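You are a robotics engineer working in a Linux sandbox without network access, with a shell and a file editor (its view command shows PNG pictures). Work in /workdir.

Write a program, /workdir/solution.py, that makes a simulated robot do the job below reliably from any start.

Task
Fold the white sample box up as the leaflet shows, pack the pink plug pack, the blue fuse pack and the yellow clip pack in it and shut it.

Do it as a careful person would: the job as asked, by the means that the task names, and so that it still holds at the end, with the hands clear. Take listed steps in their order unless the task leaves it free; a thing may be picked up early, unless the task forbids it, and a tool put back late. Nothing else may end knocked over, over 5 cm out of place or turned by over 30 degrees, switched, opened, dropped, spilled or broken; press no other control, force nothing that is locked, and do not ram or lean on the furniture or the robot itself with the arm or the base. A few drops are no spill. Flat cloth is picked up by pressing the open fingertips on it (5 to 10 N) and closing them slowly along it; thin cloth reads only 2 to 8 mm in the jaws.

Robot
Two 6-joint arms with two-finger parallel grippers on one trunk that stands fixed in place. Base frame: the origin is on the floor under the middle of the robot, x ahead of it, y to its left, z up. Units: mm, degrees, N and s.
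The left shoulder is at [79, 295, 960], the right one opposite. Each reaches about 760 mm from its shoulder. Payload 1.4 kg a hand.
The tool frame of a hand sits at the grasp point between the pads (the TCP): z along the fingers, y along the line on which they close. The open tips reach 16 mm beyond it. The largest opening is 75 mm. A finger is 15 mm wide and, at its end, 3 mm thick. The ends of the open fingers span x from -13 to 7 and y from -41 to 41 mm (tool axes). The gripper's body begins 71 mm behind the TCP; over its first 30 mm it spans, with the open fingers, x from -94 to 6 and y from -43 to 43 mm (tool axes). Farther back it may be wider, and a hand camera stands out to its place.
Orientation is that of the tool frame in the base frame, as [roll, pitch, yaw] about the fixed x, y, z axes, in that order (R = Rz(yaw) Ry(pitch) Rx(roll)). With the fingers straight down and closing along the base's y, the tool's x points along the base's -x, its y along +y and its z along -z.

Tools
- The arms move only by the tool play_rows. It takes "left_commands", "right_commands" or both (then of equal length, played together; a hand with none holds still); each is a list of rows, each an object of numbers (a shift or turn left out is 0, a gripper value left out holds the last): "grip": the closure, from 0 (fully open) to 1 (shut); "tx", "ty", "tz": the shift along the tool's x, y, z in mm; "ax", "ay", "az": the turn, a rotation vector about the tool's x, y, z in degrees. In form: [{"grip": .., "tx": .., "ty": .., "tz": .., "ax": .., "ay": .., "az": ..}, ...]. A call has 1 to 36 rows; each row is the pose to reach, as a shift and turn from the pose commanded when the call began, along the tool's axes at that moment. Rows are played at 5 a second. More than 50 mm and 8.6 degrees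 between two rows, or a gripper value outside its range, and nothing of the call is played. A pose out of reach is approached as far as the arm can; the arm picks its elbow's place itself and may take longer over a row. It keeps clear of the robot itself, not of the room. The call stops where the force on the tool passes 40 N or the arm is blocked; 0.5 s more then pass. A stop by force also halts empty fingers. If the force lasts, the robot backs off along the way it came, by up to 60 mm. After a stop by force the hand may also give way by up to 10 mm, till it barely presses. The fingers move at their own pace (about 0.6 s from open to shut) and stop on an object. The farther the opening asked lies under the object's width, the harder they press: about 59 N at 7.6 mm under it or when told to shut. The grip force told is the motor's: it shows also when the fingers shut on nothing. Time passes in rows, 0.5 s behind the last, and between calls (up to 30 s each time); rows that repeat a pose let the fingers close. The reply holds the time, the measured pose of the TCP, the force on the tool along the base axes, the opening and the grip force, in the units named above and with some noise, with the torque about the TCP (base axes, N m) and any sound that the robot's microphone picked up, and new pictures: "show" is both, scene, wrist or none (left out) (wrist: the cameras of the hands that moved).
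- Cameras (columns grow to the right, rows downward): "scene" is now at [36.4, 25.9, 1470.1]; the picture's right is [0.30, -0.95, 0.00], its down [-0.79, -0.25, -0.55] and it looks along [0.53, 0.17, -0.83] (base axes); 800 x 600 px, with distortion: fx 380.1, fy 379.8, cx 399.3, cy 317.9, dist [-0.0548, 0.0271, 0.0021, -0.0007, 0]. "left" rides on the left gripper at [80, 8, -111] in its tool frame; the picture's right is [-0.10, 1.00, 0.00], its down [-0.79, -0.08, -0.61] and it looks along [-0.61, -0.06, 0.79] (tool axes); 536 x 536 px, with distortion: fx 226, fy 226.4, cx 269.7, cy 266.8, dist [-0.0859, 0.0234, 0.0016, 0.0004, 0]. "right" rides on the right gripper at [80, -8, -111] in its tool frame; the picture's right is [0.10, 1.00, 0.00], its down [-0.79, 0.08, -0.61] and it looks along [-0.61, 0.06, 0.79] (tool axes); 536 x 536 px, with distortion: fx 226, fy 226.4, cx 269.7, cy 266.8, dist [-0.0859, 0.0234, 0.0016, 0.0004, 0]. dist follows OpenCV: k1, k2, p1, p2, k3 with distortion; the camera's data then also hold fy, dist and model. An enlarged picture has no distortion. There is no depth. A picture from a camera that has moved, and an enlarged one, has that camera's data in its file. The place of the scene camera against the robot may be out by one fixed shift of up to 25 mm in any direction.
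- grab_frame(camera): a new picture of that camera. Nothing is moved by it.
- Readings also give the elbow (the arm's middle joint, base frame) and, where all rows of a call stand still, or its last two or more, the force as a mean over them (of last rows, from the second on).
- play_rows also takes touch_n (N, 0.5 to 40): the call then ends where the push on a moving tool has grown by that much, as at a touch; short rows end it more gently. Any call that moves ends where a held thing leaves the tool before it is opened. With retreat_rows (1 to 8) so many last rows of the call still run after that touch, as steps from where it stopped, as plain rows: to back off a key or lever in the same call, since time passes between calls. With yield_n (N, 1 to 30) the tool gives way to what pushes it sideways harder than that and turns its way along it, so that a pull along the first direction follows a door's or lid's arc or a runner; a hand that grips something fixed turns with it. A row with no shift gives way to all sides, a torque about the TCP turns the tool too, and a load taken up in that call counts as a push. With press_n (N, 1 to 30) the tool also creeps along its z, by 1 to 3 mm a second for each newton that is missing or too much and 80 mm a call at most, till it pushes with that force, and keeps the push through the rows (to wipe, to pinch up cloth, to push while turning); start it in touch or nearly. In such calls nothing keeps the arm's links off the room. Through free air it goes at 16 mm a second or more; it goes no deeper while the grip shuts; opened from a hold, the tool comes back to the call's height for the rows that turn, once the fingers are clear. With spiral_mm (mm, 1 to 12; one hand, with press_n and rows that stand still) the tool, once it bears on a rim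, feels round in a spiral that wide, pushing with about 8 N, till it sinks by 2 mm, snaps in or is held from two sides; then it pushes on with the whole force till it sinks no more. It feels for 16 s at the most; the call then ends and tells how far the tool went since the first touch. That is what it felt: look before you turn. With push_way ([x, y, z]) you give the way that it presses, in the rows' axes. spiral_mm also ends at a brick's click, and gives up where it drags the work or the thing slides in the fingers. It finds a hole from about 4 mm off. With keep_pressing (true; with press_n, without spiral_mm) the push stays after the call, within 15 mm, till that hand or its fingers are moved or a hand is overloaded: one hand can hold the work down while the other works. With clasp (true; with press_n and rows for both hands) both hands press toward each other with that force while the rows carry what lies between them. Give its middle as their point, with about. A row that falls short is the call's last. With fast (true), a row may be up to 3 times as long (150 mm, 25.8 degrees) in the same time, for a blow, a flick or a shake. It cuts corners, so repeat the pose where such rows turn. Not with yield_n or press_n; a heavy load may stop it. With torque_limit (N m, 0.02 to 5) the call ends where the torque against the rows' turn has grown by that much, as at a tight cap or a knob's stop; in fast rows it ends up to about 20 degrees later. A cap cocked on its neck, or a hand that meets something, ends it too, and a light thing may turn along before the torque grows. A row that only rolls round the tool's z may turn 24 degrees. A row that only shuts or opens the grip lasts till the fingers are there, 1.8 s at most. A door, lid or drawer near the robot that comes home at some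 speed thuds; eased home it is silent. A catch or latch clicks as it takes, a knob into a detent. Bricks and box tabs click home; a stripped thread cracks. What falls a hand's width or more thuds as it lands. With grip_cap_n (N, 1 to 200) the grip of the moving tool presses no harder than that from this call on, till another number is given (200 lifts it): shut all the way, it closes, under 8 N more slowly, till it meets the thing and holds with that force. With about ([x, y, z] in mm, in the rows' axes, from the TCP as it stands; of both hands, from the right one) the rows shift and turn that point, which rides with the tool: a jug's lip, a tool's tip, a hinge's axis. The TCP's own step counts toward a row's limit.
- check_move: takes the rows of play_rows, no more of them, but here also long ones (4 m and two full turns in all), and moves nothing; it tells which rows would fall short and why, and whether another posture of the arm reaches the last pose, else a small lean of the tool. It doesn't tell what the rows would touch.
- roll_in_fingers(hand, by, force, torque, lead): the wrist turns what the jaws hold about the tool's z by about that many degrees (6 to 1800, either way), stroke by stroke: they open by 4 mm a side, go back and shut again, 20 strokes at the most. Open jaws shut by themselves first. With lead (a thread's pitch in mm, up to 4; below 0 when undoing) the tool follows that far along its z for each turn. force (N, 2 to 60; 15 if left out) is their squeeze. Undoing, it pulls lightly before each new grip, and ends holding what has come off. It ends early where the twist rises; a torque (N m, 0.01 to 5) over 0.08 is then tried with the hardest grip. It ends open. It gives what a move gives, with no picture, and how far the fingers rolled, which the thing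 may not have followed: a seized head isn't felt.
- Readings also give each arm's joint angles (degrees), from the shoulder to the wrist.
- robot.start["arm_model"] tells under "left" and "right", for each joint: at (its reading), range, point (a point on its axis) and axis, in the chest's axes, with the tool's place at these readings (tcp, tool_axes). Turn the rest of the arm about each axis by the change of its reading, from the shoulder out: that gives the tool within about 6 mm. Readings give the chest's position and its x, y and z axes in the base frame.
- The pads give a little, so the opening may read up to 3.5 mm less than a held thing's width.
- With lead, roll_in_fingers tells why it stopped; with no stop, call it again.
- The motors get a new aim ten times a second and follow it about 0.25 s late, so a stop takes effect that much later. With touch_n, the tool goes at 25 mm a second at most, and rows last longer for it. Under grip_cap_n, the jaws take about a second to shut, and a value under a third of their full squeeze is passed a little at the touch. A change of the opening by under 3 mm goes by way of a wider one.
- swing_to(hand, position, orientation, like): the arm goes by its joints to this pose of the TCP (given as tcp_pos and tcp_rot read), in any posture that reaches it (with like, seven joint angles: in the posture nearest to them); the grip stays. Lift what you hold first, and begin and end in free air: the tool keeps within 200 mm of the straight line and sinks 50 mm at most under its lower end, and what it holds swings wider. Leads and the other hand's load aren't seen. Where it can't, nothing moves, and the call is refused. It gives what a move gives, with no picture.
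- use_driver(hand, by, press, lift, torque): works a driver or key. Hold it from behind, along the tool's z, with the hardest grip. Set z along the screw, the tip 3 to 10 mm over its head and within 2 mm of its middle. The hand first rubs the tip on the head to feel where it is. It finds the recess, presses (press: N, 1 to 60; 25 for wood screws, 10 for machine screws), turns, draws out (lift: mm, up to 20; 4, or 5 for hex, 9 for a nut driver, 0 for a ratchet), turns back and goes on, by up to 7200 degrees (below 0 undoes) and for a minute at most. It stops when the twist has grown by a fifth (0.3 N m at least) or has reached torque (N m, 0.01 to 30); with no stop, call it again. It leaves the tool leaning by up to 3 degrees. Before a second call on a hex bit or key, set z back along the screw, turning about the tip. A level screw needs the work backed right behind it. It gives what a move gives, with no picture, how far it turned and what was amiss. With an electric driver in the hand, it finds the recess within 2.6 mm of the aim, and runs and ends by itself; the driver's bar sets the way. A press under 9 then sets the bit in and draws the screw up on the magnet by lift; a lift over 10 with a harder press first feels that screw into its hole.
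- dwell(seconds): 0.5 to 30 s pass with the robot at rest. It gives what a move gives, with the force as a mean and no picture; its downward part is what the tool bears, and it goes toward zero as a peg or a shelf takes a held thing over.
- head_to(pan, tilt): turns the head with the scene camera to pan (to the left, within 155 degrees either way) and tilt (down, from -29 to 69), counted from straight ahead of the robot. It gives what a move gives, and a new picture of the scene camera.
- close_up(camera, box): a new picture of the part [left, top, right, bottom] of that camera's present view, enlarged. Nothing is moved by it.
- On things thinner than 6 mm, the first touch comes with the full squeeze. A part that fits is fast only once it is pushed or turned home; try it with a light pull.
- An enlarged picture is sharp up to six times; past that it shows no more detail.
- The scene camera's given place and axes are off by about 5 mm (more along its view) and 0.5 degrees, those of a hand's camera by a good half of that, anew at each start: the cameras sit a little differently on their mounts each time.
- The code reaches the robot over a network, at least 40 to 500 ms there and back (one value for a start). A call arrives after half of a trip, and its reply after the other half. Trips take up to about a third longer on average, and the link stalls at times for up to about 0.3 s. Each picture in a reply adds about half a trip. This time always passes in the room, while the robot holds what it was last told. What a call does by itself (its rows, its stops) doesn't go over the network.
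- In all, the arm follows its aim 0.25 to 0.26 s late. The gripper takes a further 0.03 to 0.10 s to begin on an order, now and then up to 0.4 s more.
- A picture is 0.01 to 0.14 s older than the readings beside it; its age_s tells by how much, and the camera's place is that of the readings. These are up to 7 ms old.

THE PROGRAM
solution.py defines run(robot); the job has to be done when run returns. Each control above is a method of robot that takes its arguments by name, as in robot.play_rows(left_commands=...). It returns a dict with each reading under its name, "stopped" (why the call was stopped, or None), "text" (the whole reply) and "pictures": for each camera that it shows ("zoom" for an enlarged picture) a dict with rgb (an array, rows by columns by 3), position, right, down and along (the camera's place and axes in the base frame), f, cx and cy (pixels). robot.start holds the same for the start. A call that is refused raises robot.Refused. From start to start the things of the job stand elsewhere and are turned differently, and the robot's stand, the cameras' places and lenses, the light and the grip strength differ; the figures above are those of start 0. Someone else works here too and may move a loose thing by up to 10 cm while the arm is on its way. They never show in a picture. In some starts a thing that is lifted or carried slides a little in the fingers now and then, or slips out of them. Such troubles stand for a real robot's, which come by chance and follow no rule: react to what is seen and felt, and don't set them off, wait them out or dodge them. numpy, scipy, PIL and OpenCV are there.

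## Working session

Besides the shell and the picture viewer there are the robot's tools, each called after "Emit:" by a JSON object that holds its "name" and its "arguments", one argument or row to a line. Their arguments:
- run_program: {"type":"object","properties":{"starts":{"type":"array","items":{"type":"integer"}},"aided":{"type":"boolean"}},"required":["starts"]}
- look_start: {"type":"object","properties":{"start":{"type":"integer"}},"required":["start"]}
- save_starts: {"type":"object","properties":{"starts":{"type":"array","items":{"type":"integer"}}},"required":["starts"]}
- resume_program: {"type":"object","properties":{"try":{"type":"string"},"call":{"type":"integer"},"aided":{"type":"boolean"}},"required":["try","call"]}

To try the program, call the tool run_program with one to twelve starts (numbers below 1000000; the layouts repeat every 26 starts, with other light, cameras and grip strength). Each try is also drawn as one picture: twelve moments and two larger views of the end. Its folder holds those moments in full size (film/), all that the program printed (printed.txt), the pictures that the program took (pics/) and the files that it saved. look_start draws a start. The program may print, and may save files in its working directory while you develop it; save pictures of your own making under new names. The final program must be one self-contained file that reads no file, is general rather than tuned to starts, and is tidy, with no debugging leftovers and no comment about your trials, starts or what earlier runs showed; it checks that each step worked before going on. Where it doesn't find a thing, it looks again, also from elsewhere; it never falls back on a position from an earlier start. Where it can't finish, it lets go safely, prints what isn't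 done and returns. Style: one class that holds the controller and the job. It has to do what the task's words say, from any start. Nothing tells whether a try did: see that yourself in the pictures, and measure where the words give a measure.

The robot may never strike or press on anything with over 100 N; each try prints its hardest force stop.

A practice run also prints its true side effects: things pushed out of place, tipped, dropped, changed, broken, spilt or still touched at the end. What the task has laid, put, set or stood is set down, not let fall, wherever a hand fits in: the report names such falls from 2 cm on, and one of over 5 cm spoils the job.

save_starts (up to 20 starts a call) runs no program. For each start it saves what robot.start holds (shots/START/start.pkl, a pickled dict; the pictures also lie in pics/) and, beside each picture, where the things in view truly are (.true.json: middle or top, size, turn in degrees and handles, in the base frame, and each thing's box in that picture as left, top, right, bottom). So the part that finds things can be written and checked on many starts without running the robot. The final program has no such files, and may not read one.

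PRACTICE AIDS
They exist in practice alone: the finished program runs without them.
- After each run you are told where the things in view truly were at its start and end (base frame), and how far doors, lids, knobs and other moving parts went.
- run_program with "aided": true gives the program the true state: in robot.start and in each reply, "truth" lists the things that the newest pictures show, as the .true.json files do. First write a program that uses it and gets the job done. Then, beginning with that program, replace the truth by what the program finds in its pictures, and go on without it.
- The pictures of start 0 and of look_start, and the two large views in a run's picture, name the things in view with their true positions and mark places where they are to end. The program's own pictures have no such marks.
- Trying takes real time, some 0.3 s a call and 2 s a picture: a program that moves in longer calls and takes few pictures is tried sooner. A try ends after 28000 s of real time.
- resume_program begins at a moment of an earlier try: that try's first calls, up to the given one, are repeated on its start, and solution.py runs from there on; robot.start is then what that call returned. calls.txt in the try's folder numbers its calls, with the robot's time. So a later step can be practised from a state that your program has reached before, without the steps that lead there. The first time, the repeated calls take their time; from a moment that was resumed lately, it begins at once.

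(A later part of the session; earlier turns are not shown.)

```bash
cd /workdir; cat src/25_* src/30_* src/35_*
```

```text
    # ---------------------------------------------------------------- seeing the box as it is folded

    @staticmethod
    @cache
    def slab(name):
        """The planes that bound a panel, and which of them are white: all but the cut edges."""
        planes = np.insert(borders(PANELS[name][3]), 2, 0, 1)
        creases = [(*p[1], 0, 1) for n, p in PANELS.items() if name in (n, p[0])]
        white = abs(planes @ np.transpose(creases)).min(1) < 0.1
        return np.vstack([planes, (0, 0, 1, -CARD), (0, 0, -1, 0)]), np.r_[white, True, True]

    def shade(self, eye, points, frames, reach=np.inf):
        """What the rays from an eye through some points meet first: cut edge, background, steep or level face.

        With a reach of 1 the rays end at the points.
        """
        rays, nearest, shades = points - eye, np.full(len(points), reach), np.full(len(points), BACKGROUND)
        for name, frame in frames.items():
            planes, white = self.slab(name)
            planes = planes @ inv(frame)
            rate = planes[:, :3] @ rays.T + 1e-9
            far = -(planes @ [*eye, 1])[:, None] / rate
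            enter = np.where(rate < 0, far, -np.inf)
            hit = enter.max(0) < np.minimum(np.where(rate > 0, far, np.inf).min(0), nearest)
            kinds = np.where(white, np.where(planes[:, 2] > 0.75, LEVEL, STEEP), CUT)
            nearest[hit], shades[hit] = enter.max(0)[hit], kinds[enter[:, hit].argmax(0)]
        return shades

    def box_edges(self, view, span, angles=None, names=PANELS):
        """Pairs of points some pixels to the light and to the dark side of the edges in view, and which surely show."""
        picture, camera = view
        eye, pairs = apply(inv(self.box), camera[:3, 3]), []
        frames = {n: self.panel_pose(n, angles) for n in PANELS}
        for name, height in product(names, (0, CARD)):
            points, normals = self.rim_points(tuple(PANELS[name][3]), 2.5 + span / 2)
            points, along = apply(frames[name], points + [0, 0, height]), np.cross([0, 0, 1], normals) @ frames[name][:3, :3].T
            across = unit(np.cross(along, points - eye)) * norm(points - eye, axis=1)[:, None] * span / picture["f"]
            pairs.append(np.stack([points + across, points - across], 1))
        pairs = np.vstack(pairs)
        pixels = self.project(picture, camera, apply(self.box, pairs[:, 0]))
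        seen = ((pixels > 0) & (pixels < picture["rgb"].shape[1::-1])).all(1) & ~self.behind_own_hand(picture, pixels)
        pairs = pairs[seen]
        close = 0.52 * pairs + 0.48 * pairs[:, ::-1]
        shades = self.shade(eye, np.reshape([pairs, close], (-1, 3)), frames).reshape(2, -1, 2)
        pairs, (light, dark) = np.vstack([pairs, pairs[:, ::-1]]), np.hstack([shades, shades[..., ::-1]]).T
        edge = (light.min(1) >= STEEP) & (dark.max(1) <= BACKGROUND)
        return pairs[edge], (light - dark).min(1)[edge] > 1, light.min(1)[edge] == STEEP

    @staticmethod
    def balanced(picture):
        """A picture's colours, with the white card at 1."""
        rgb = np.asarray(picture["rgb"], np.float32)
        light, lightest = (rgb[rgb.min(2) >= level] for level in np.percentile(rgb.min(2), (80, 94)))
        return rgb / np.median(light / light.mean(1, keepdims=True), 0) / lightest.mean()

    def agreement(self, view, span, pairs, shaded=False):
        """From -1 to 1, how clearly a picture is light at the first and dark at the second point of each pair.

        Where the card may lie in shade, a change of tint will do as well.
        """
        picture, camera = view
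        if span not in picture:
            colours = self.balanced(picture)
            grey = np.maximum(1.8 * colours.min(2) - 0.8 * colours.max(2), 0)
            grey, red, blue = (cv2.GaussianBlur(c, (0, 0), 0.2 + span / 3) for c in (grey, colours[..., 0], colours[..., 2]))
            picture[span] = np.log(grey + 0.3) / 0.4, np.log((red + 0.1) / (blue + 0.1)) / 0.25
        pixels = self.project(picture, inv(self.box) @ camera, pairs)
        lighter = self.sample(picture[span][0], pixels) @ [1, -1]
        if np.any(shaded):
            lighter = np.where(shaded, np.maximum(lighter, abs(self.sample(picture[span][1], pixels) @ [1, -1])), lighter)
        return np.tanh(lighter)

    def fit_box(self, view, reach, angles=None, names=PANELS, spans=(8, 4, 2, 1.5, 1.5)):
        """The shift of the box on the table, within some reach, that suits a picture best, and how well it suits.

        The search goes from coarse to fine, and follows the best few shifts up.
        """
        best, step = np.zeros((1, 3)), min(reach, 6.0)
        for span in spans:
            pairs, sure, steep = (a[::1 + int(reach / 40)] for a in self.box_edges(view, span, angles, names))
            pairs, sure, steep = (a[sure | (span > 3)] for a in (pairs, sure, steep))
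            places = step * np.arange(-int(reach / step), int(reach / step) + 1)
            tries = (best[:, None] + list(product(places, places, places[abs(places) < 100]))).reshape(-1, 3)
            shifts, weights = pose(tries * [1, 1, 0], turn("z", 0.4 * tries[:, 2])), np.where(sure, 1, 0.5)
            scores = np.hstack([self.agreement(view, span, moved_by(some[:, None], pairs), steep & ~sure) @ weights
                                for some in np.array_split(shifts, 1 + len(shifts) // 500)]) / max(weights.sum(), 20)
            order = np.argsort(0.015 * np.log1p(norm(tries, axis=1)) - scores)
            best, reach, step = tries[order[:int(span ** 1.5)]], step, step / 2.2
        return shifts[order[0]], scores[order[0]]

    def evidence(self, views, span, angles=None, names=PANELS):
        """How much some pictures speak for each point on the edges of some panels, and how much of an edge it stands for."""
        parts = []
        for view in views:
            pairs, sure, steep = self.box_edges(view, span, angles, names)
            pixels, seen = self.project(*view, apply(self.box, pairs)), self.agreement(view, span, pairs, steep) - 0.3
            marks = np.c_[pixels.mean(1), 8 * unit(pixels[:, 0] - pixels[:, 1])]
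            crowd = np.maximum(1 - cdist(marks, marks) / 10, 0).sum(1)
            parts.append([np.where(seen > 0, seen, np.maximum(seen, -0.4) * np.where(sure, 2.2, 0.5)), 1 / crowd])
        return np.hstack(parts)

    def fit_angles(self, views, span, choices):
        """Set some panels to those of some angles that suit some pictures best."""
        def merit(angles):
            return np.dot(*self.evidence(views, span, angles)) - 0.02 * sum(abs(a - self.angle[n]) for n, a in angles.items())

        possible = [np.unique(np.minimum(angles, MOST_BEND.get(name, 180))) for name, angles in choices.items()]
        self.angle.update(max((dict(zip(choices, angles)) for angles in product(*possible)), key=merit))

    @staticmethod
    def rides_on(name, panels):
        return name is not None and (name in panels or BoxJob.rides_on(PANELS[name][0], panels))

    def spot_box(self, camera, names, reach=24):
        """How well the box is seen within some reach of its place, how far it seems shifted, and that enlarged view.

        The named panels stand as they stood; the view has room for the others to have swung open.
        """
        flat = {n: 0 for n in PANELS if n not in names}
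        points = np.vstack([self.box_points(a) for a in ({}, flat, {n: 90 * (PANELS[n][0] in names) for n in flat})])
        view = self.enlarge(np.vstack([apply(self.box, points) + c * (reach, reach, 0) for c in CORNERS]), camera)
        fits = [self.fit_box(view, reach, None, names)]
        if flat and fits[0][1] < 0.66:
            fits += [self.fit_box(view, reach), self.fit_box(view, reach, flat, names)]
        shift, score = max(fits, key=lambda fit: fit[1])
        return score, shift, view

    def find_box(self, names):
        """Find the box by some of its panels: at its place, else around it, else from elsewhere; a close view of it."""
        def spot_at(place):
            self.box = place
            score, shift, view = self.spot_box(camera, names)
            return score, place @ shift, view

        last = self.box
        for camera in ("scene", "left"):
            finds = [spot_at(last)]
            if finds[0][0] < 0.66:
                elsewhere = last @ self.spot_box(camera, names, 132)[1]
                if apart(finds[0][1], elsewhere) > 8:
                    finds.append(spot_at(elsewhere))
            best, self.box, close_view = max(finds, key=lambda find: find[0])
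            if best > 0.36:
                return close_view
        self.box = last
        raise Stuck("the box was lost from sight")

    def read_angles(self, views, panel, *carrier):
        """See how far a panel is folded, and maybe one that it rides on: first one by one, and if in doubt together."""
        def refine(name, reach):
            angles = np.arange(-6, 127, 3) if reach is None else self.angle[name] + np.r_[-reach:reach + 1:3]
            self.fit_angles(views, 2.5, {name: angles})
            self.fit_angles(views, 1.5, {name: self.angle[name] + np.linspace(-3, 3, 9)})

        for name, reach in [(n, 21) for n in carrier] + [(panel, None)] + [(n, 6) for c in carrier for n in (c, panel)]:
            refine(name, reach)
        if carrier and self.clearness(views, [panel, *carrier]) < 0.25:
            self.fit_angles(views, 3, {n: np.arange(0, 105, 4) for n in (panel, *carrier)})
            for name in (*carrier, panel):
                refine(name, 3)

    def clearness(self, views, panels):
        """How clearly some pictures show the edges of some panels, and of those that ride on them."""
        names = [n for n in PANELS if self.rides_on(n, panels)]
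        seen, lengths = self.evidence(views, 2.5, names=names)
        return seen @ lengths / (lengths.sum() + 3)

    def look(self, *panels):
        """Park the hands, and see where the box is and, from two sides, how far some of its panels are folded.

        The other raised panels may have crept a little, so they are read anew as well.
        """
        self.clear_hands()
        steady = [n for n in PANELS if not self.rides_on(n, panels)]
        views = [self.find_box(steady)]
        if panels:
            score, shift, (picture, camera) = self.spot_box("left", steady)
            views += [(picture, self.box @ inv(self.box @ shift) @ camera)] * int(score > 0.5)
            self.read_angles(views, *panels)
            self.clear = self.clearness(views, panels)
            for name in steady:
                if self.angle[name] > 30:
                    self.fit_angles(views, 2, {name: self.angle[name] + np.r_[-20 if "side" in name else -8:9:2]})

    def approach(self, hand, goal, opening):
        """Travel to a pose at the box, and make sure that nobody has moved the box meanwhile."""
        self.travel(hand, goal, opening)
        shift, score = self.fit_box(self.hand_view(hand), 3, spans=(3, 2, 1.5))
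        if score < 0.5 or apart(goal, shift @ goal) > 6:
            before = self.box
            self.look()
            if apart(before, self.box) > 3:
                raise Astray("the box has moved")
            self.travel(hand, goal, opening)

    def attempt(self, act, panels):
        """Act as far as it goes, and look at some panels."""
        try:
            act()
        except (Astray, self.robot.Refused) as why:
            print("Broke an attempt off:", why)
        self.look(*panels)

    def repeat(self, act, panels, done, tries, failure):
        """Make attempts till a step is done."""
        setbacks = 0
        for _ in range(tries):
            if done():
                return
            self.setbacks, before = setbacks, dict(self.angle)
            self.attempt(act, panels)
            setbacks += not panels or self.angle[panels[0]] < before[panels[0]] + 6
        if failure and not done():
            raise Stuck(failure)

    def whims(self, count):
        """Numbers to add to the merits of some plans, so that another plan is chosen after a setback."""
        return np.random.default_rng(self.setbacks).uniform(0, min(5 * self.setbacks, 25), count)

    # ---------------------------------------------------------------- holding the box down

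    @staticmethod
    def merged(*bulks):
        """One set of balls out of several, each of which may hold many poses."""
        return (np.vstack([c.reshape(-1, 3) for c, _ in bulks]),
                np.concatenate([np.broadcast_to(r, c.shape[:-1]).ravel() for c, r in bulks]))

    def raised(self, angles=None):
        """The panels that do not lie flat."""
        return [n for n in PANELS if self.panel_pose(n, angles)[2, 2] < 0.99]

    def plan_hold(self, hand, spots, force, work, stages):
        """The best pose in which shut fingers press on one of some spots, and how much room it has.

        It keeps clear of the balls that the working hand sweeps, and of the panels at each of some stages.
        """
        spot, way, lean, spin = (a.ravel() for a in np.meshgrid(
            range(len(spots)), np.arange(0, 360, 15), np.arange(10, 59, 8), np.arange(0, 360, 30)))
        rotations = turn("z", way) @ turn("y", lean) @ turn("z", spin) @ DOWN
        corners = np.c_[np.clip(-40 * rotations[:, 2, :2], (-6, -2.7), (7, 2.7)), np.full(len(spot), TIP)]
        tools = placed(np.array([[*s, CARD] for s in spots])[spot], rotations, corners)
        aims = self.pushing(hand, tools, [0, 0, -force])
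        room = np.minimum(self.reach_room(hand, tools), self.reach_room(hand, aims) + 12)
        cost = 0.12 * lean + 1.0 * spot + self.whims(len(spot))
        best = (-np.inf, -np.inf, None)
        for k in np.argsort(cost - np.minimum(room, 25)):
            if min(room[k], 25) - cost[k] <= best[0]:
                break
            bulk = self.bulk(hand, tools[k], 0)
            least = min(25, room[k], self.world_gap(bulk) + 5, self.gap(bulk, work) - 12)
            if least - cost[k] > best[0]:
                least = min(least, self.gap(self.bulk(hand, aims[k], 0), work) - 10,
                            *(self.card_gap(bulk, self.raised(s), s) + 15 for s in stages if self.raised(s)))
            if least - cost[k] > best[0]:
                best = (least - cost[k], least, tools[k])
        return best[1:]

    def hold_for(self, strokes, spots, force, stages, go):
        """Choose one of some strokes, and press the box down with the other hand, clear of it.

        A stroke is its merit, its hand, and that hand's poses, aims and openings.
        """
        best, tried = (-np.inf, None, None), []
        for stroke in strokes:
            merit, hand, tools, aims, openings = stroke[:5]
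            if merit <= best[0] or len(tried) == 8:
                break
            if any(h == hand and norm(to_step(inv(t) @ tools[0])[3:]) < 35 for h, t in tried):
                continue
            tried.append((hand, tools[0]))
            some = np.linspace(0, len(tools) - 1, 5).round().astype(int)
            work = self.merged(*[self.bulk(hand, np.array([tools[k], aims[k], pose([0, 0, 45]) @ tools[k]]), openings[k])
                                 for k in some])
            room, hold = self.plan_hold(other(hand), spots, force, work, stages)
            if room > 5 and merit + min(room - 18, 0) > best[0]:
                best = (merit + min(room - 18, 0), stroke[1:], hold)
        _, stroke, hold = best
        if stroke is None:
            raise Astray("there is no room for both hands at the box")
        holder = other(stroke[0])
        go(holder, pose([0, 0, 14]) @ hold, 0)
        self.move(holder, [pose([0, 0, -4]) @ hold, self.pushing(holder, hold, [0, 0, -force])], 10.0)
        self.holder = holder
        return stroke

    def let_up(self, hand):
        """Take the load off the holding hand and lift it a little."""
        tool, self.holder = inv(self.box) @ self.where(hand), None
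        self.move(hand, [tool, pose([0, 0, 18]) @ tool], 14.0)

    # ---------------------------------------------------------------- bringing the box within reach

    def ground_room(self, points):
        """How much room a fingertip has at points of the box frame: beside the packs, and where the table surely is."""
        on_table = 2 * (-4 - outside(self.ground, apply(self.box, points)))
        return np.minimum(np.where(points[..., 2] > 0, np.inf, on_table), self.pack_gap(points, self.unstowed()) - 9)

    def bearing(self, shifts):
        """By how much the box's middle would lie safely on the table after each of some shifts."""
        return -35 - outside(self.ground, moved_by(self.box @ shifts, [(0, -30, 0), (0, 75, 0)])).max(1)

    def step_room(self, step, shifts):
        """How much room there would be for a step after each of some shifts; the empty box may be nearer to the edge."""
        return np.minimum(self.work_room(step, shifts), self.bearing(shifts) + 12 * (step != "lid"))

    def work_room(self, step, shifts):
        """How much room the hands would have for a step after each of some shifts of the box."""
        if step in PINCHES:
            width, places = PINCHES[step]
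            rows = [(-2, FULL_OPENING, 0, PINCH_PUSH, PINCH_PULL, 0), (26, 30, 0, PINCH_PUSH, PINCH_PULL, 0)]
            frames = [shifts @ self.crease_frame(step, along) for along in places[-2:]]
            ways = product(HANDS, frames, (1, -1), TILTS)
            return np.max([self.pinch_room(way, 70 - width, rows)[1].min(-1) for way in ways], 0)
        if step.endswith(" ear"):
            courses = self.ear_courses(step)[1]
            best = courses[np.argsort(-self.ear_room(step, courses))[:4]]
            return np.max([self.ear_room(step, shifts[:, None] @ course) for course in best], 0) - 2
        strokes, spots = STRADDLES[step]
        rooms = [np.max([self.straddle_room((hand, shifts @ self.crease_frame(panel), flip, tilt), rows) - 0.2 * abs(tilt)
                         for tilt in range(-32, 33, 8)], 0) for (hand, panel, flip), rows in strokes.items()]
        return np.min(rooms + [self.ground_room(moved_by(shifts, spots)).min(-1)], 0)

    def shift_costs(self, shifts):
        """What speaks against each of some shifts of the box; the first of them is none.

        The box may hang over the table's edge, and nudge a pack that surely stays on the table.
        """
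        stages = np.stack([shifts, from_step(to_step(shifts) / 2)])
        edges = moved_by(self.box @ stages, self.box_points()[::2])
        toward_robot = self.ground - 300 * self.leaflet[:3, 0]
        within = 6 - outside(np.vstack([self.ground, toward_robot]), edges).max((0, 2))
        before_trunk = apply(self.table, edges)[..., 0].min((0, 2)) - TRUNK_FRONT
        rooms, steps = np.transpose([within, before_trunk, self.bearing(shifts)]), abs(to_step(shifts))
        costs = np.where((rooms < np.minimum(rooms[0], 0)).any(1), np.inf, 0.04 * norm(steps[:, :2], axis=1) + 0.1 * steps[:, 5])
        for name in self.unstowed():
            nudged = self.pack_gap(apply(inv(self.box), edges), [name]).min((0, 2))
            stays = outside(self.ground, (self.box @ shifts @ inv(self.box) @ self.packs[name][0])[:, :3, 3]) < -22
            costs += np.where(nudged < min(4, max(nudged[0], 0.1)), np.where(stays, 9, np.inf), 0)
        return np.r_[0, costs[1:]]

    def best_shift(self, steps):
        """The least shift of the box that makes room for a step and, if it can, for those that follow."""
        x, y, yaw = (np.r_[0, a.ravel()] for a in np.meshgrid(range(-132, 73, 12), range(-120, 76, 15), range(-36, 37, 6)))
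        shifts = pose(np.c_[x, y, 0 * x], turn("z", yaw))
        costs = self.shift_costs(shifts)
        shifts, costs = shifts[costs < np.inf], costs[costs < np.inf]
        first, *later = (self.step_room(step, shifts) for step in steps)
        merits = np.minimum(first, 10) + 3 * np.minimum(first, 5) + 0.4 * sum(np.clip(room, -15, 8) for room in later)
        best = np.argsort(costs - merits)[:12]
        return shifts[max(best, key=lambda k: merits[k] - costs[k] + (k > 0) * 2 * min(self.side_grip(shifts[k])[0], 0))]

    def side_grip(self, shift):
        """The best way to hold a side from above through a shift: its merit, hand and pose."""
        plans = []
        for side, hand, y, flip, tilt in product(("near side", "far side"), HANDS, (0, 20, -20), (1, -1), TILTS):
            sign = np.sign(PANELS[side][1][0])
            grasp = placed(apply(self.panel_pose(side), (101 * sign, y, CARD / 2)), turn("y", sign * (90 - self.angle[side]))
                           @ turn("x", tilt) @ turn("z", 90 * flip) @ DOWN, (0, 0, 8))
            ends = np.array([grasp @ pose([0, 0, -35]), grasp, shift @ grasp, shift @ grasp @ pose([0, 0, -50])])
            if self.angle[side] >= 45:
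                room = min(self.reach_room(hand, ends).min(), self.world_gap(self.bulk(hand, ends, 30)).min(), 20)
                plans.append((room - 0.2 * abs(tilt) - 0.1 * abs(y) + 3 * (hand == "left") - 2 * sign, hand, grasp))
        return max(plans, key=lambda p: p[0])

    def slide_box(self, shift):
        """Take the box by a side and slide it over the table."""
        _, hand, grasp = self.side_grip(shift)
        self.approach(hand, grasp @ pose([0, 0, -35]), 34)
        self.push(hand, [grasp], 10.0)
        self.push(hand, [], opening=0, rest=4, grip_cap_n=30)
        self.push(hand, [pose([0, 0, 2]) @ shift @ grasp], 6.0, rest=1)
        self.box = self.box @ shift
        self.settle(hand, 4)
        self.push(hand, [grasp] * 4 + [grasp @ pose([0, 0, -50])], 15.0, 34)

    def make_room(self, *steps):
        """Slide the box, if need be, to where there is room for the first of some steps."""
        for _ in range(3):
            if self.angle["near side"] < 45 or self.step_room(steps[0], pose()[None])[0] > 0:
                return
            shift = self.best_shift(steps)
            if apart(shift, pose()) < 1:
                return
            self.attempt(lambda: self.slide_box(shift), [])
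```

```bash
cd /workdir; cat src/40_* src/45_* src/50_*
```

```text
    # ---------------------------------------------------------------- folding a panel with one hand

    @staticmethod
    def crease_frame(panel, along=0.0):
        """A frame on the table under a panel's crease, with x toward its free edge."""
        _, point, axis, _ = PANELS[panel]
        return pose([*point, 0], turn("z", np.degrees(np.arctan2(axis[0], -axis[1])))) @ pose([0, along, 0])

    def pinch_poses(self, way, inset, rows, most=MOST_GIVE):
        """Poses and aims of a hand whose inner fingertip stands on the card, inset from a crease.

        A row holds the inward roll, the opening, the tip's height over the card, the push down, the pull inward
        and the share of the push that the outer fingertip bears.
        """
        hand, crease, flip, tilt = way
        roll, opening, height, down, inward, share = np.array(rows, float).T
        upright, zero = turn("x", tilt) @ turn("z", 90 * flip) @ DOWN, 0 * roll
        inner = np.c_[zero + np.clip(-40 * upright[2, 0], -6, 7), flip * opening / 2, zero + TIP]
        lift = CARD + height + 2 * np.sin(np.radians(np.maximum(roll, 0)))
        tools = crease[..., None, :, :] @ placed(np.c_[zero - inset, zero, lift], turn("y", -roll) @ upright, inner)
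        forces = np.c_[-inward, zero, -down] @ inv(crease[..., :3, :3])
        return tools, self.pushing(hand, tools, forces, inner - np.outer(share * flip * opening, [0, 1, 0]), most)

    def pinch_room(self, way, inset, rows):
        """The poses of a pinch, and how much room the arm has at each."""
        tools, aims = self.pinch_poses(way, inset, rows, PASSING_GIVE)
        tips = self.ground_room(moved_by(way[1], [(-inset, 0, 0), (FULL_OPENING - inset + 2, 0, 1)])).min(-1, keepdims=True)
        return tools, np.minimum(np.minimum(self.reach_room(way[0], tools) - 3, self.reach_room(way[0], aims)), tips)

    def pinch_strength(self, way, inset):
        """The share of a pinch's usual forces that the soft arm can bring up."""
        tools, aims = self.pinch_poses(way, inset, [(0, FULL_OPENING, 0, PINCH_PUSH, PINCH_PULL, 0)], np.inf)
        return min(1.0, 0.85 * PASSING_GIVE / norm((aims - tools)[0, :3, 3]))

    @staticmethod
    def pinched_angle(width, inset, roll, opening):
        """How far a panel is bent when the outer finger bears on it."""
        beyond = opening - inset * np.cos(np.radians(roll)) - CARD / 2
        if beyond > 0:
            return roll + np.degrees(np.arccos(min(beyond / width, 1)))
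        return roll + 90 + np.degrees(np.arctan2(-beyond, inset * np.sin(np.radians(roll)) + CARD))

    def plan_pinch(self, panel, inset, openings):
        """How far a pinch can roll, and the hand, place, way round and tilt that suit it best."""
        rolls, ears_count = np.arange(-2, 31, 4), panel != "rim" and self.angle["far back ear"] > 45
        others = [n for n in self.raised() if (ears_count if n.endswith(" ear") else not self.rides_on(n, [panel]))]
        rows = [(r, openings[int(r > 10)], 0, PINCH_PUSH, PINCH_PULL, 0) for r in rolls]
        best = (-np.inf, 0, None)
        choices = list(product(TILTS, HANDS, enumerate(PINCHES[panel][1]), (1, -1)))
        for (tilt, hand, (rank, along), flip), whim in zip(choices, self.whims(len(choices))):
            way = hand, self.crease_frame(panel, along), flip, tilt
            heading = (inv(self.box @ way[1]) @ self.where(hand))[1, 0]
            bonus = whim + 3 * (hand == "left") - flip * heading - 0.7 * rank - 0.25 * abs(tilt - 22 * flip * (panel == "rim"))
            if 35 + bonus <= best[0]:
                continue
            tools, room = self.pinch_room(way, inset, rows)
            if room[0] > 0:
                bulk = self.bulk(hand, tools, openings[1])
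                room = np.min([room, self.world_gap(bulk) - 3] + [self.card_gap(bulk, [n]) - 3 for n in others], 0)
            top = rolls[np.cumprod(room > 0) > 0].max(initial=-99)
            score = min(top, 30) + min(room[0], 20) / 4 + bonus + 20 * (self.pinch_strength(way, inset) - 1)
            if score > best[0]:
                best = (score, top, way)
        return best[1:]

    def pinch(self, panel, goal, seconds, vigour):
        """Stand one fingertip beside a crease, take the panel's edge with the other, and roll and close the hand.

        The edge slides up the pad, and lets the jaws close, only once the panel stands steeply between them.
        """
        width, bent = PINCHES[panel][0], max(self.bent(panel), 0)
        rise = np.sin(np.radians(bent))
        edge = width * np.cos(np.radians(bent)) + CARD / 2 * rise
        inset = min(FULL_OPENING - 5 - edge, width + 6)
        span, wide, push = inset + edge, FULL_OPENING, vigour * np.interp(bent, (20, 50), (PINCH_PUSH, 17))
        top, way = self.plan_pinch(panel, inset, (span, span - 10 - 40 * rise))
        if top < 14:
            raise Astray("the box's %s is out of reach" % panel)

        def aims_for(rows, most=MOST_GIVE):
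            return list(self.pinch_poses(way, inset, rows, most)[1])

        steep = np.degrees(np.arcsin(min(rise + inset / width * np.sin(np.radians(top)), 1)))
        jammed = inset * np.cos(np.radians(top)) + width * np.cos(np.radians(steep))
        shut = max((w for w in range(4, 66) if self.pinched_angle(width, inset, top, w) >= goal), default=4)
        hand, shut = way[0], max(shut, (jammed - 9) * (steep < 32))
        likely = np.interp(steep, (35, 62), (max(jammed, shut), shut))
        heights = (12 + width * rise, 4, 0, -4, -9)
        above, *landing = self.pinch_poses(way, inset - 4.5, [(-2.3, wide, z, 0, 0, 0) for z in heights])[0]
        self.approach(hand, above, wide)
        self.push(hand, landing + aims_for([(-2.3, wide, 0, 0.8 * push, 2, 0.35)]), 12.0)

        rolls, pull = np.linspace(3, top, 2 + int(top / 8)), vigour * PINCH_PULL * np.interp(bent, (15, 30), (1, 0.6))
        rows = [(-2.3, span, 0, push, pull * t, 0.45 - 0.3 * t) for t in (0.4, 0.6, 0.7, 0.8, 0.9, 1)]
        rows += [(r, max(span - r * (0.3 + 0.8 * rise), likely), 0, push, np.interp(r, (10, 25), (pull, 4)), -0.1) for r in rolls]
        aims = aims_for(rows, np.r_[[MOST_GIVE] * 5, np.interp([0, *rolls], (10, 25), (PASSING_GIVE, 125))][:, None])
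        aims += aims_for([(top, max(likely, shut + 8), 0, push, 2, 0)] * 6)
        grip = PINCH_GRIP * min(vigour, self.pinch_strength(way, inset))
        release = aims_for([(top, (likely + wide) / 2, 0, 16, 0, 0)] + [(top, wide, 0, down, 0, 0) for down in (14, 12, 8, 0)])
        if steep > 66:
            self.push(hand, aims + aims_for([(top, shut, 0, 14, 2, 0)], 70), 40.0, shut, grip_cap_n=grip)
            self.wait(seconds)
            self.push(hand, release, 40.0, wide)
        else:
            aims += aims[-1:] * (MOST_ROWS - len(self.rows_for(hand, aims + release, 40.0, 0)[0]))
            self.push(hand, aims + release, 40.0, [shut] * len(aims) + [wide] * len(release), grip_cap_n=grip)
        self.push(hand, aims_for([(top - 8, wide, 15, 0, 0, 0), (0, wide, 65, 0, 0, 0)]))

    def bent(self, panel):
        """How far a panel is bent; the narrow rim counts with both its creases."""
        return self.angle[panel] * (1 + (panel == "rim"))

    def bend(self, panel, goal, seconds, enough, *later):
        """Bend a panel toward one angle, for some seconds, till it springs back no farther than to another.

        When it falls just short a little less will do, and from the second time on it is bent farther. After each stop
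        by force the hand pushes less.
        """
        def act():
            close.append(self.bent(panel) > 0.9 * enough)
            self.make_room(panel, *later)
            self.pinch(panel, goal + 4 * sum(close[:-1]), seconds, max(0.9 ** (self.stops - stops), 0.7))

        close, stops = [], self.stops
        self.repeat(act, [panel], lambda: self.bent(panel) >= enough * 0.98 ** sum(close), 16,
                    "the box's %s would not fold up" % panel)

    # ---------------------------------------------------------------- the ears

    def against(self, panel, angles, rotations, point, opening=0.0):
        """Poses in which the fingers touch a panel's outer face with their tip by a point of it, and where they touch."""
        frame, balls = self.panel_pose(panel, angles), self.finger_balls(opening)
        local = placed([*point, 0], frame[:3, :3].T @ rotations, (0, 0, TIP))
        centres = moved_by(local, balls[:, :3])
        depths = centres[..., 2] + balls[:, 3] - 3 * np.maximum(outside(PANELS[panel][3], centres) - 2, 0)
        local[..., 2, 3] -= depths.max(-1)
        return frame @ local, np.take_along_axis(centres, depths.argmax(-1)[..., None, None], -2)[..., 0, :2]

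    def ear_courses(self, ear):
        """The stages of an ear's sweep, the courses on which shut fingers can do it, and their merits.

        The fingers have to bear low on the ear and far from its crease, or the side tips inward and the ear jams.
        """
        side, (x, y), _, _ = PANELS[ear]
        angles = np.linspace(15, EAR_SWEEPS[ear], 8)
        stages = [{ear: -14}, {ear: 0}] + [{ear: a, side: np.interp(a, (55, 140), (84, 72))} for a in angles]
        way, lean, spin = (a.ravel() for a in np.meshgrid(np.arange(0, 360, 20), np.arange(8, 57, 8), np.arange(0, 360, 20)))
        rotations = turn("z", way) @ turn("y", lean) @ turn("z", spin) @ DOWN
        tools, touches = (np.stack(a, 1) for a in zip(*[
            self.against(ear, s, rotations, (np.sign(x) * np.interp(s[ear], (40, 100), (84, 87)), y + 35 * np.sign(y)))
            for s in stages]))
        tools[..., 2, 3] += np.maximum(7.5 - moved_by(tools, [(0, 0, TIP)])[..., 0, 2], 0)
        heights, radii = np.moveaxis(abs(touches[:, 2:] - (np.sign(x) * 71.5, y)), -1, 0)
        tipping = (heights * np.cos(np.radians(angles)) / radii).max(1)
        merits = 0.5 * np.minimum(radii.min(1), 32) - 0.1 * lean - 30 * tipping
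        good = np.flatnonzero((tipping < 0.75) & (radii.min(1) > 22))
        good = good[self.card_gap(self.bulk(HANDS[y < 0], tools[good], 0), [side, "floor"]).min(1) > 3]
        return stages, tools[good], merits[good]

    def ear_room(self, ear, courses):
        """How much room the hand at an ear's end of the box has on some courses, and over their ends."""
        tools = np.concatenate([courses[:, ::3], pose([0, 0, 50]) @ courses[:, [0, -6]]], 1)
        return self.hand_room(HANDS["front" in ear], tools, 0).min(1)

    def ear_strokes(self, ear):
        """The strokes that sweep an ear inward, best first, and some stages of the sweep."""
        hand, (stages, tools, merits) = HANDS["front" in ear], self.ear_courses(ear)
        aims = self.pushing(hand, tools, [self.panel_pose(ear, s)[:3, 2] * 1.7 * (s[ear] > 0) for s in stages])
        room = self.ear_room(ear, tools)
        merits = merits + np.minimum(room, 15) + self.whims(len(room))
        plans = [(merits[k], hand, tools[k], aims[k], np.zeros(len(stages))) for k in np.argsort(-merits) if room[k] > -4]
        return plans, stages[3::2]

    def sweep_ear(self, ear):
        """Sweep an ear far into the box, so that it stays across the box's end."""
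        end, (strokes, stages) = np.sign(PANELS[ear][1][1]), self.ear_strokes(ear)
        hand, tools, aims, _ = self.hold_for(strokes, [(0, -end * y) for y in (40, 85, 130)], 12, stages, self.approach)
        self.travel(hand, pose([0, 0, 45]) @ tools[0], 0)
        self.push(hand, aims, 12.0)
        self.wait(7)
        self.move(hand, [*tools[:-7:-1], pose([0, 0, 50]) @ tools[-6]], 15.0)

    def fold_ear(self, ear, *later):
        def act():
            self.make_room(ear, *later)
            self.sweep_ear(ear)

        self.repeat(act, [ear, PANELS[ear][0]], lambda: self.angle[ear] >= 74, 5, "the box's %s would not fold in" % ear)

    def ear_press(self, ears):
        """Poses and openings in which the left fingers' backs press one or both back ears down from above.

        Each finger goes along with its ear's tip, which moves inward as the ear pulls its side upright.
        """
        points = np.array([[apply(self.panel_pose(e, {PANELS[e][0]: a}), (np.sign(PANELS[e][1][0]) * 107, 100, CARD / 2))
                            for a in np.linspace(self.angle[PANELS[e][0]], 93, 3)] for e in ears])[:, [0, 0, 0, 0, 0, 1, 1, 2, 2]]
        middles, openings = points.mean(0), np.clip(np.ptp(points[..., 0], axis=0) - 3, 0, FULL_OPENING)
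        middles[0, 2] += 16
        plans = []
        for spin, lean in product(range(-24, 25, 12), (40, 34)):
            tools = placed(middles, turn("z", spin) @ turn("x", -lean) @ turn("z", 90) @ DOWN, FINGER_BACK)
            room = min(self.reach_room("left", tools).min(), self.world_gap(self.bulk("left", tools, 0)).min() + 8, 15)
            plans.append((room - 0.3 * abs(spin) + 0.4 * lean, tools))
        return max(plans, key=lambda p: p[0])[1], list(openings)

    def press_ears(self, ears, force):
        """Hold one or both sides upright by their back ears, and keep the ears from swinging out meanwhile."""
        (above, *tools), openings = self.ear_press(ears)
        self.approach("left", above, openings[0])
        forces = np.outer([0, 0.6, 0.65, 0.7, 0.75, 0.8, 0.9, 1], [0, -0.12 * force, -force])
        self.push("left", self.pushing("left", np.array(tools), forces, FINGER_BACK), 8.0, openings[1:])
        self.holder = "left"

    def right_side(self, side):
        """Press a side upright that has sagged while its ears were folded."""
        def act():
            self.press_ears([side.replace("side", "back ear")], 8)
            self.wait(4)

        self.repeat(act, [side], lambda: self.angle[side] >= 75, 2, None)

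    # ---------------------------------------------------------------- working across a crease

    def straddling(self, way, rows):
        """Poses and aims of a hand that closes across a crease.

        A row holds the place of the inner fingertip (outward, up), the inward roll, the opening, and the push
        (inward, down).
        """
        hand, crease, flip, tilt = way
        out, up, roll, opening, inward, down = np.array([row[:6] for row in rows], float).T
        upright, zero = turn("x", tilt) @ turn("z", 90 * flip) @ DOWN, 0 * roll
        inner = np.c_[zero + np.clip(-40 * upright[2, 0], -6, 7), flip * opening / 2, zero + TIP]
        tools = crease[..., None, :, :] @ placed(np.c_[out, zero, up], turn("y", -roll) @ upright, inner)
        return tools, self.pushing(hand, tools, np.c_[-inward, zero, -down] @ inv(crease[..., :3, :3]), inner)

    def straddle_room(self, way, rows):
        tools, aims = self.straddling(way, rows)
        return np.minimum(self.reach_room(way[0], tools) - 3, self.reach_room(way[0], aims)).min(-1)

    def straddle_way(self, step, post):
        """A hand, its crease and its way round, with the tilt that suits a step best."""
        (hand, panel, flip), rows = post, STRADDLES[step][0][post]

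        def merit(way):
            bulk = self.bulk(hand, self.straddling(way, rows)[0], 30)
            return min(self.straddle_room(way, rows), self.world_gap(bulk).min() + 10, 15) - 0.25 * abs(way[3] - 8 * flip)

        return max(((hand, self.crease_frame(panel), flip, tilt) for tilt in range(-32, 33, 4)), key=merit)

    def follow(self, way, rows, **options):
        """Go through rows under light loads, and make up for what the soft arm falls short by.

        Each row also tells how near the hand has to come, and how many seconds it stays. Returns how far the hand
        is off the last row: outward, along the crease and up.
        """
        hand, extra, hold = way[0], np.zeros(3), inv(self.box) @ self.aim(other(way[0]))
        for tool, aim, (_, _, _, opening, _, down, near, stay) in zip(*self.straddling(way, rows), rows):
            extra = extra * (near < LOOSELY or down > 0)
            for _ in range(4):
                done = self.move(hand, [pose(extra) @ aim], 12.0, opening, int(5 * stay), **options)
                miss = apply(tool, (0, 0, TIP)) - self.tip(hand)
                if not done:
                    aim = self.eased(hand, aim)
                    hold = self.press_anew(other(hand), hold)
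                    continue
                extra = np.clip(extra + np.clip(0.6 * miss, -5, 5) * (1, 1, near < LOOSELY), -16, 16)
                if norm(miss) < near:
                    break
            off = -miss @ way[1][:3, :3]
            if norm(off * (1, 0.5, 1)) > near + 12:
                raise Astray("something was in the %s hand's way" % hand)
        return off

    def eased(self, hand, aim):
        """A hand's aim after a stop: somewhat nearer if the arm was so far from it that it counted as blocked."""
        blocked = hand + " hand): the arm was blocked" in self.reading["stopped"]
        return aim @ from_step(0.15 * blocked * to_step(inv(self.box @ aim) @ self.where(hand)))

    def press_anew(self, hand, aim):
        """Let the holding hand press again after a stop, and return its aim.

        Card that slides between the fingers stops both arms, and so does a hand that is too far from its aim.
        """
        for _ in range(4):
            if not any(why in self.reading["stopped"] for why in ("left the tool", "was blocked")):
                break
            aim = self.eased(hand, aim)
            if self.move(hand, [aim], 12.0):
                return aim
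        raise Astray("the arms were stopped")

    def begin(self, way, rows, go, **options):
        """Go to the first of some rows, and follow the others."""
        go(way[0], self.straddling(way, rows)[0][0], rows[0][3])
        self.follow(way, rows[1:], **options)

    # ---------------------------------------------------------------- the front wall

    def hold_floor(self, way, rows, go):
        """Press the box's floor down with the left hand, clear of some rows of the right one."""
        stroke = 0, "right", *self.straddling(way, rows), [row[3] for row in rows]
        self.hold_for([stroke], [(0, 15), (0, 25), (0, 35)], 16, [{}], go)

    def lift_front(self):
        """Get under the front wall's bent end and raise the wall; it sinks back about halfway."""
        self.make_room("front")
        way = self.straddle_way("front", AT_FRONT)
        self.hold_floor(way, WEDGE, self.approach)
        self.begin(way, FEEL_TABLE, self.travel)
        level = np.clip(self.tip("right") - apply(self.straddling(way, FEEL_TABLE)[0][-1], (0, 0, TIP)), -2, 6)[2]
        self.follow(way, [(out, up + level, *rest) for out, up, *rest in WEDGE])
        self.angle["front"] = 46

    def push_over(self, way, stand):
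        """Turn the standing wall's end over, pushing a little harder whenever it does not give.

        The push keeps nearly square to the lever from the rim's crease. A fingertip that slides down is set anew, by the
        last rows that stood the wall up, and then pushes flatter. On too long a lever, the inner crease would bend instead.
        """
        pivot, force, last, flatter = apply(self.straddling(way, [AT_RIM])[0][0], (0, 0, TIP)), 4.0, 0.0, 0.12
        for _ in range(20):
            out, _, up = (self.tip("right") - pivot) @ way[1][:3, :3]
            lean, short = np.arctan2(-out, up), RIM_LEVER - np.hypot(out, up)
            if short > 3.5 and lean < np.radians(62) and flatter < 0.35:
                stand, flatter = [(row[0], row[1] + 1.5, *row[2:]) for row in stand[-2:]], flatter + 0.1
                self.follow(way, stand)
                continue
            if short > 6.5 or (short < -8.5 and lean < np.radians(50)):
                break
            if lean > np.radians(70 if force == RIM_PUSH else 82):
                self.rim_turned = True
                return
            force, last = min(force + 1.5 * (lean < last + 0.2), RIM_PUSH), lean
            slope = np.clip(lean + 0.04 - flatter * np.cos(lean) - 0.06 * max(short, 0), 0.22, np.arccos(2.2 / force))
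            self.follow(way, [np.add(AT_RIM, (-RIM_LEVER * np.sin(lean), RIM_LEVER * np.cos(lean), 0, 0,
                                              force * np.cos(slope), force * np.sin(slope), 0, 0))])
        self.rim_drop -= np.clip(short, -3, 3)
        raise Astray("the front wall's end would not turn over")

    def roll_over(self, way):
        """Stand the front wall up and turn its end over the ears; returns the rows that take the end down into the box.

        The ears of sagging sides stand too high for the rim, so the left hand first keeps the sides upright. Upright
        sides pinch the inner wall, so it then goes over to the floor.
        """
        bent = self.bent("rim")
        down = FORK_DOWN if bent > 86 else TUCK
        self.press_ears(["far back ear", "near back ear"], 16)
        if self.rim_turned or bent > 52:
            self.begin(way, FORK, self.travel, grip_cap_n=40)
        else:
            drop = self.rim_drop + np.interp(bent, (18, 28), (0, 3))
            stand, down = [(out, up - drop, *rest) for out, up, *rest in STAND_WALL], TUCK
            self.begin(way, stand, self.travel, grip_cap_n=40)
            self.push_over(way, stand)
        if down is TUCK:
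            self.follow(way, KEEP_OVER)
        self.angle.update({"near side": 88, "far side": 88, "near front ear": 90, "far front ear": 90}, front=90, rim=90)
        self.hold_floor(way, down, self.travel)
        return down

    def roll_front(self):
        """Roll the front wall's end over the ears and down into the box, till its tabs click into their slots."""
        self.make_room("front")
        way, caught, clicks = self.straddle_way("front", AT_FRONT), self.front_caught(), self.clicks
        try:
            if caught:
                self.hold_floor(way, ASTRIDE, self.approach)
                self.begin(way, ASTRIDE, self.travel, grip_cap_n=40)
            else:
                self.follow(way, self.roll_over(way))
            self.follow(way, SQUEEZE)
            self.follow(way, PULL_DOWN, grip_cap_n=13)
            self.follow(way, LEAVE_WALL, grip_cap_n=40)
        except Astray:
            self.move("right", [inv(self.box) @ self.where("right")], opening=CLEAR_OF_WALL, rest=4, grip_cap_n=40)
            raise
        if caught or self.clicks > clicks:
            self.follow(way, PRESS_RIM)
        self.presses_home += caught

    def front_caught(self):
        """Whether the front wall stands, as it does only with its tabs in the slots."""
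        return self.angle["front"] > 76 and self.bent("rim") > 80

    def front_locked(self):
        """Whether the wall stands, and its tabs were heard to click or else were pressed home twice more."""
        return self.front_caught() and max(self.clicks, self.presses_home) >= 2

    def fold_front(self):
        self.bend("rim", 80, 1, 11, "front")
        self.repeat(self.lift_front, ["rim", "front"], lambda: self.angle["front"] > 35, 5, "the box's front wall would not rise")
        self.repeat(self.roll_front, ["rim", "front"], self.front_locked, 10, "the box's front wall would not lock")
        self.angle.update(front=90, rim=90)
```

```bash
cd /workdir; cat src/70_* src/80_*; cat exp/f1.py; cat fr.py
```

```text
    # ---------------------------------------------------------------- the lid

    def lid_rise(self):
        """By how many degrees the lid stands open."""
        return 180 - self.angle["back"] - self.angle["lid"]

    def clamp_front(self, front):
        self.begin(front, CLAMP, self.approach, grip_cap_n=40)
        if not 4 < self.reading["right_gripper_width"] < 15:
            raise Astray("the box's front wall was missed")

    def raise_back(self):
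        """Tip the box, get under its lid and raise the back wall by it; the wall sinks back about halfway.

        If the wall has caught under an ear, the lid has bent instead, and the wall itself is lifted.
        """
        front, back = self.straddle_way("lid", AT_FRONT), self.straddle_way("lid", AT_BACK)
        under, lift = (UNDER_BACK, LIFT_BACK) if self.angle["lid"] > 30 else (UNDER_LID, LIFT_LID)
        self.clamp_front(front)
        self.follow(front, TIP_BOX)
        self.angle["back"] += 14
        self.begin(back, under, self.travel)
        self.follow(front, HOLD_BOX)
        self.angle["back"] = 46
        self.follow(back, lift)
        self.follow(front, CLAMP[::-1])

    def turn_lid(self, front, back):
        """Turn the back wall and the lid over the box, till the flap is a little above the front wall."""
        if self.lid_rise() > 70:
            self.clamp_front(front)
            self.follow(front, HOLD_BOX)
            self.begin(back, TURN_LID[:-2], self.travel)
            self.follow(front, STOP_FRONT)
        else:
            self.begin(front, [TAKE_FLAP[0], TOUCH_FRONT], self.approach, grip_cap_n=40)
            self.begin(back, TURN_LID[-5:-2], self.travel)
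        self.angle.update(back=55, lid=35)
        if norm(self.follow(back, TURN_LID[-2:])) > 8:
            raise Astray("a wing of the lid has caught on a side")

    def tuck_flap(self, front, play):
        """Fold the flap in and lower the lid, till the flap's end is behind the front wall.

        The box first slides by some play, up to the hand that backs it.
        """
        for again in range(3):
            farther = np.clip(play, -2, 4) + 0.08 * abs(front[3]) + 2 * min(self.setbacks, 2) + 3 * again
            if self.follow(front, [(out - farther, *rest) for out, *rest in FOLD_FLAP[2 if again else 0:]])[2] < 3.5:
                return
        raise Astray("the lid's flap has landed on the front wall")

    def press_lid(self, front, rows):
        """Press the lid down, and feel whether it comes flush with the front wall."""
        self.lid_flush = self.follow(front, rows)[2] < 1.8
        self.follow(front, LEAVE_LID)

    def close_lid(self):
        """Turn the lid over, tuck its flap behind the front wall and press it flush; the sprung flap keeps it shut."""
        front, back = self.straddle_way("lid", AT_FRONT), self.straddle_way("lid", AT_BACK)
        if self.lid_rise() < 16:
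            self.begin(front, [LEAVE_LID[-1], PRESS_LID[2]], self.approach)
            self.press_lid(front, PRESS_LID[3:])
        else:
            self.turn_lid(front, back)
            self.follow(front, TAKE_FLAP)
            play = self.follow(back, STOP_BACK)[0] - 1
            self.holder = "left"
            self.tuck_flap(front, play)
            self.press_lid(front, PRESS_LID)
            self.follow(back, STOP_BACK[-3:0:-1])
            self.holder = None
        self.angle.update(back=87, lid=93, flap=87)

    def lid_shut(self):
        """Whether the lid was felt to come flush, and is clearly seen to have stayed down."""
        return self.lid_flush and self.lid_rise() < 3 and self.clear > 0.15

    def shut_box(self):
        self.repeat(self.raise_back, ["lid", "back"], lambda: self.angle["back"] > 30, 5, "the box's back wall would not rise")
        self.repeat(self.close_lid, ["lid", "back"], self.lid_shut, 6, "the lid would not stay shut")
    # ---------------------------------------------------------------- the job

    def get_ready(self):
        for hand in HANDS:
            self.swing(hand, PARKED[hand])
        self.find_blank()
        self.find_leaflet()
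        self.find_packs(list(PACKS))
        self.survey_table()
        for hand in HANDS:
            self.repeat(lambda: self.calibrate(hand), [], lambda: self.calibrated(hand), 3,
                        "the %s hand's camera did not see the box" % hand)

    def fold_sides(self):
        self.bend("near side", 144, 12, 74)
        self.bend("far side", 144, 12, 74, "far front ear", "front")

    def fold_ears(self):
        for ear in EAR_SWEEPS:
            self.fold_ear(ear, "far front ear", "front")
        for side in ("far side", "near side"):
            self.right_side(side)

    def fold_lid_edges(self):
        self.bend("near wing", 166, 8, 91, "flap", "far wing", "lid")
        self.bend("far wing", 166, 8, 91, "flap", "lid")
        self.bend("flap", 104, 2, 50, "lid")

    def run(self):
        steps = [("finding the box and the packs", self.get_ready), ("folding the sides up", self.fold_sides),
                 ("folding the ears in", self.fold_ears), ("locking the front wall", self.fold_front),
                 ("folding the lid's wings and flap", self.fold_lid_edges), ("packing", self.pack_box),
                 ("shutting the box", self.shut_box)]
        while steps:
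            try:
                steps[0][1]()
            except (Stuck, self.robot.Refused) as why:
                self.clear_hands()
                print("Stopped: %s. Not done: %s." % (why, ", ".join(name for name, _ in steps)))
                return
            steps.pop(0)
        print("The box is folded, packed and shut.")
def run(robot):
    try: Dev(robot).run()
    except Exception:
        import traceback; t=traceback.format_exc(); open('crash.txt','w').write(t); print('CRASH',t[-200:])
# compact trace of the roll attempts
import sys,re
for run in sys.argv[1:]:
    on=False; print('==',run)
    for l in open(f'runs/{run}/log.txt'):
        if 'press 2' in l: on=True; print('R',end=' ')
        if not on: continue
        m=re.match(r'# (\d+) +r \[ *(\S+) +(\S+) +([^\] ]+) *\] F \[ *(\S+) +(\S+) +([^\] ]+)\] w(\d+)(.*)',l)
        if m:
            t='%.0f,%.0f/%.0f,%.0f'%(-float(m[3]),float(m[4]),-float(m[6]),float(m[7]))
            a=dict(re.findall(r'(\w+)=(-?\d+)',m[9])); t+='[%s+%s]'%(a['rim'],a['inner']) if 'rim' in a and 'inner' in a else ''
            if t!=last: print(t,end=' ')
            last=t
        elif 'follow' in l: print('|',end=''); last=0
        elif 'stopped' in l and 'ASTRAY' not in l: print('!',end='')
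        if 'click' in l: print('CLICK',end=' ')
        if 'glance' in l and 'R' : pass
        if 'ASTRAY' in l: print('ASTRAY',end=' ')
        if 'LOOK' in l:
            print('LOOK',re.sub(r'\s+',' ',l[l.index('['):]),end=' ')
            if 'rim=' in l: on=False; print()
```

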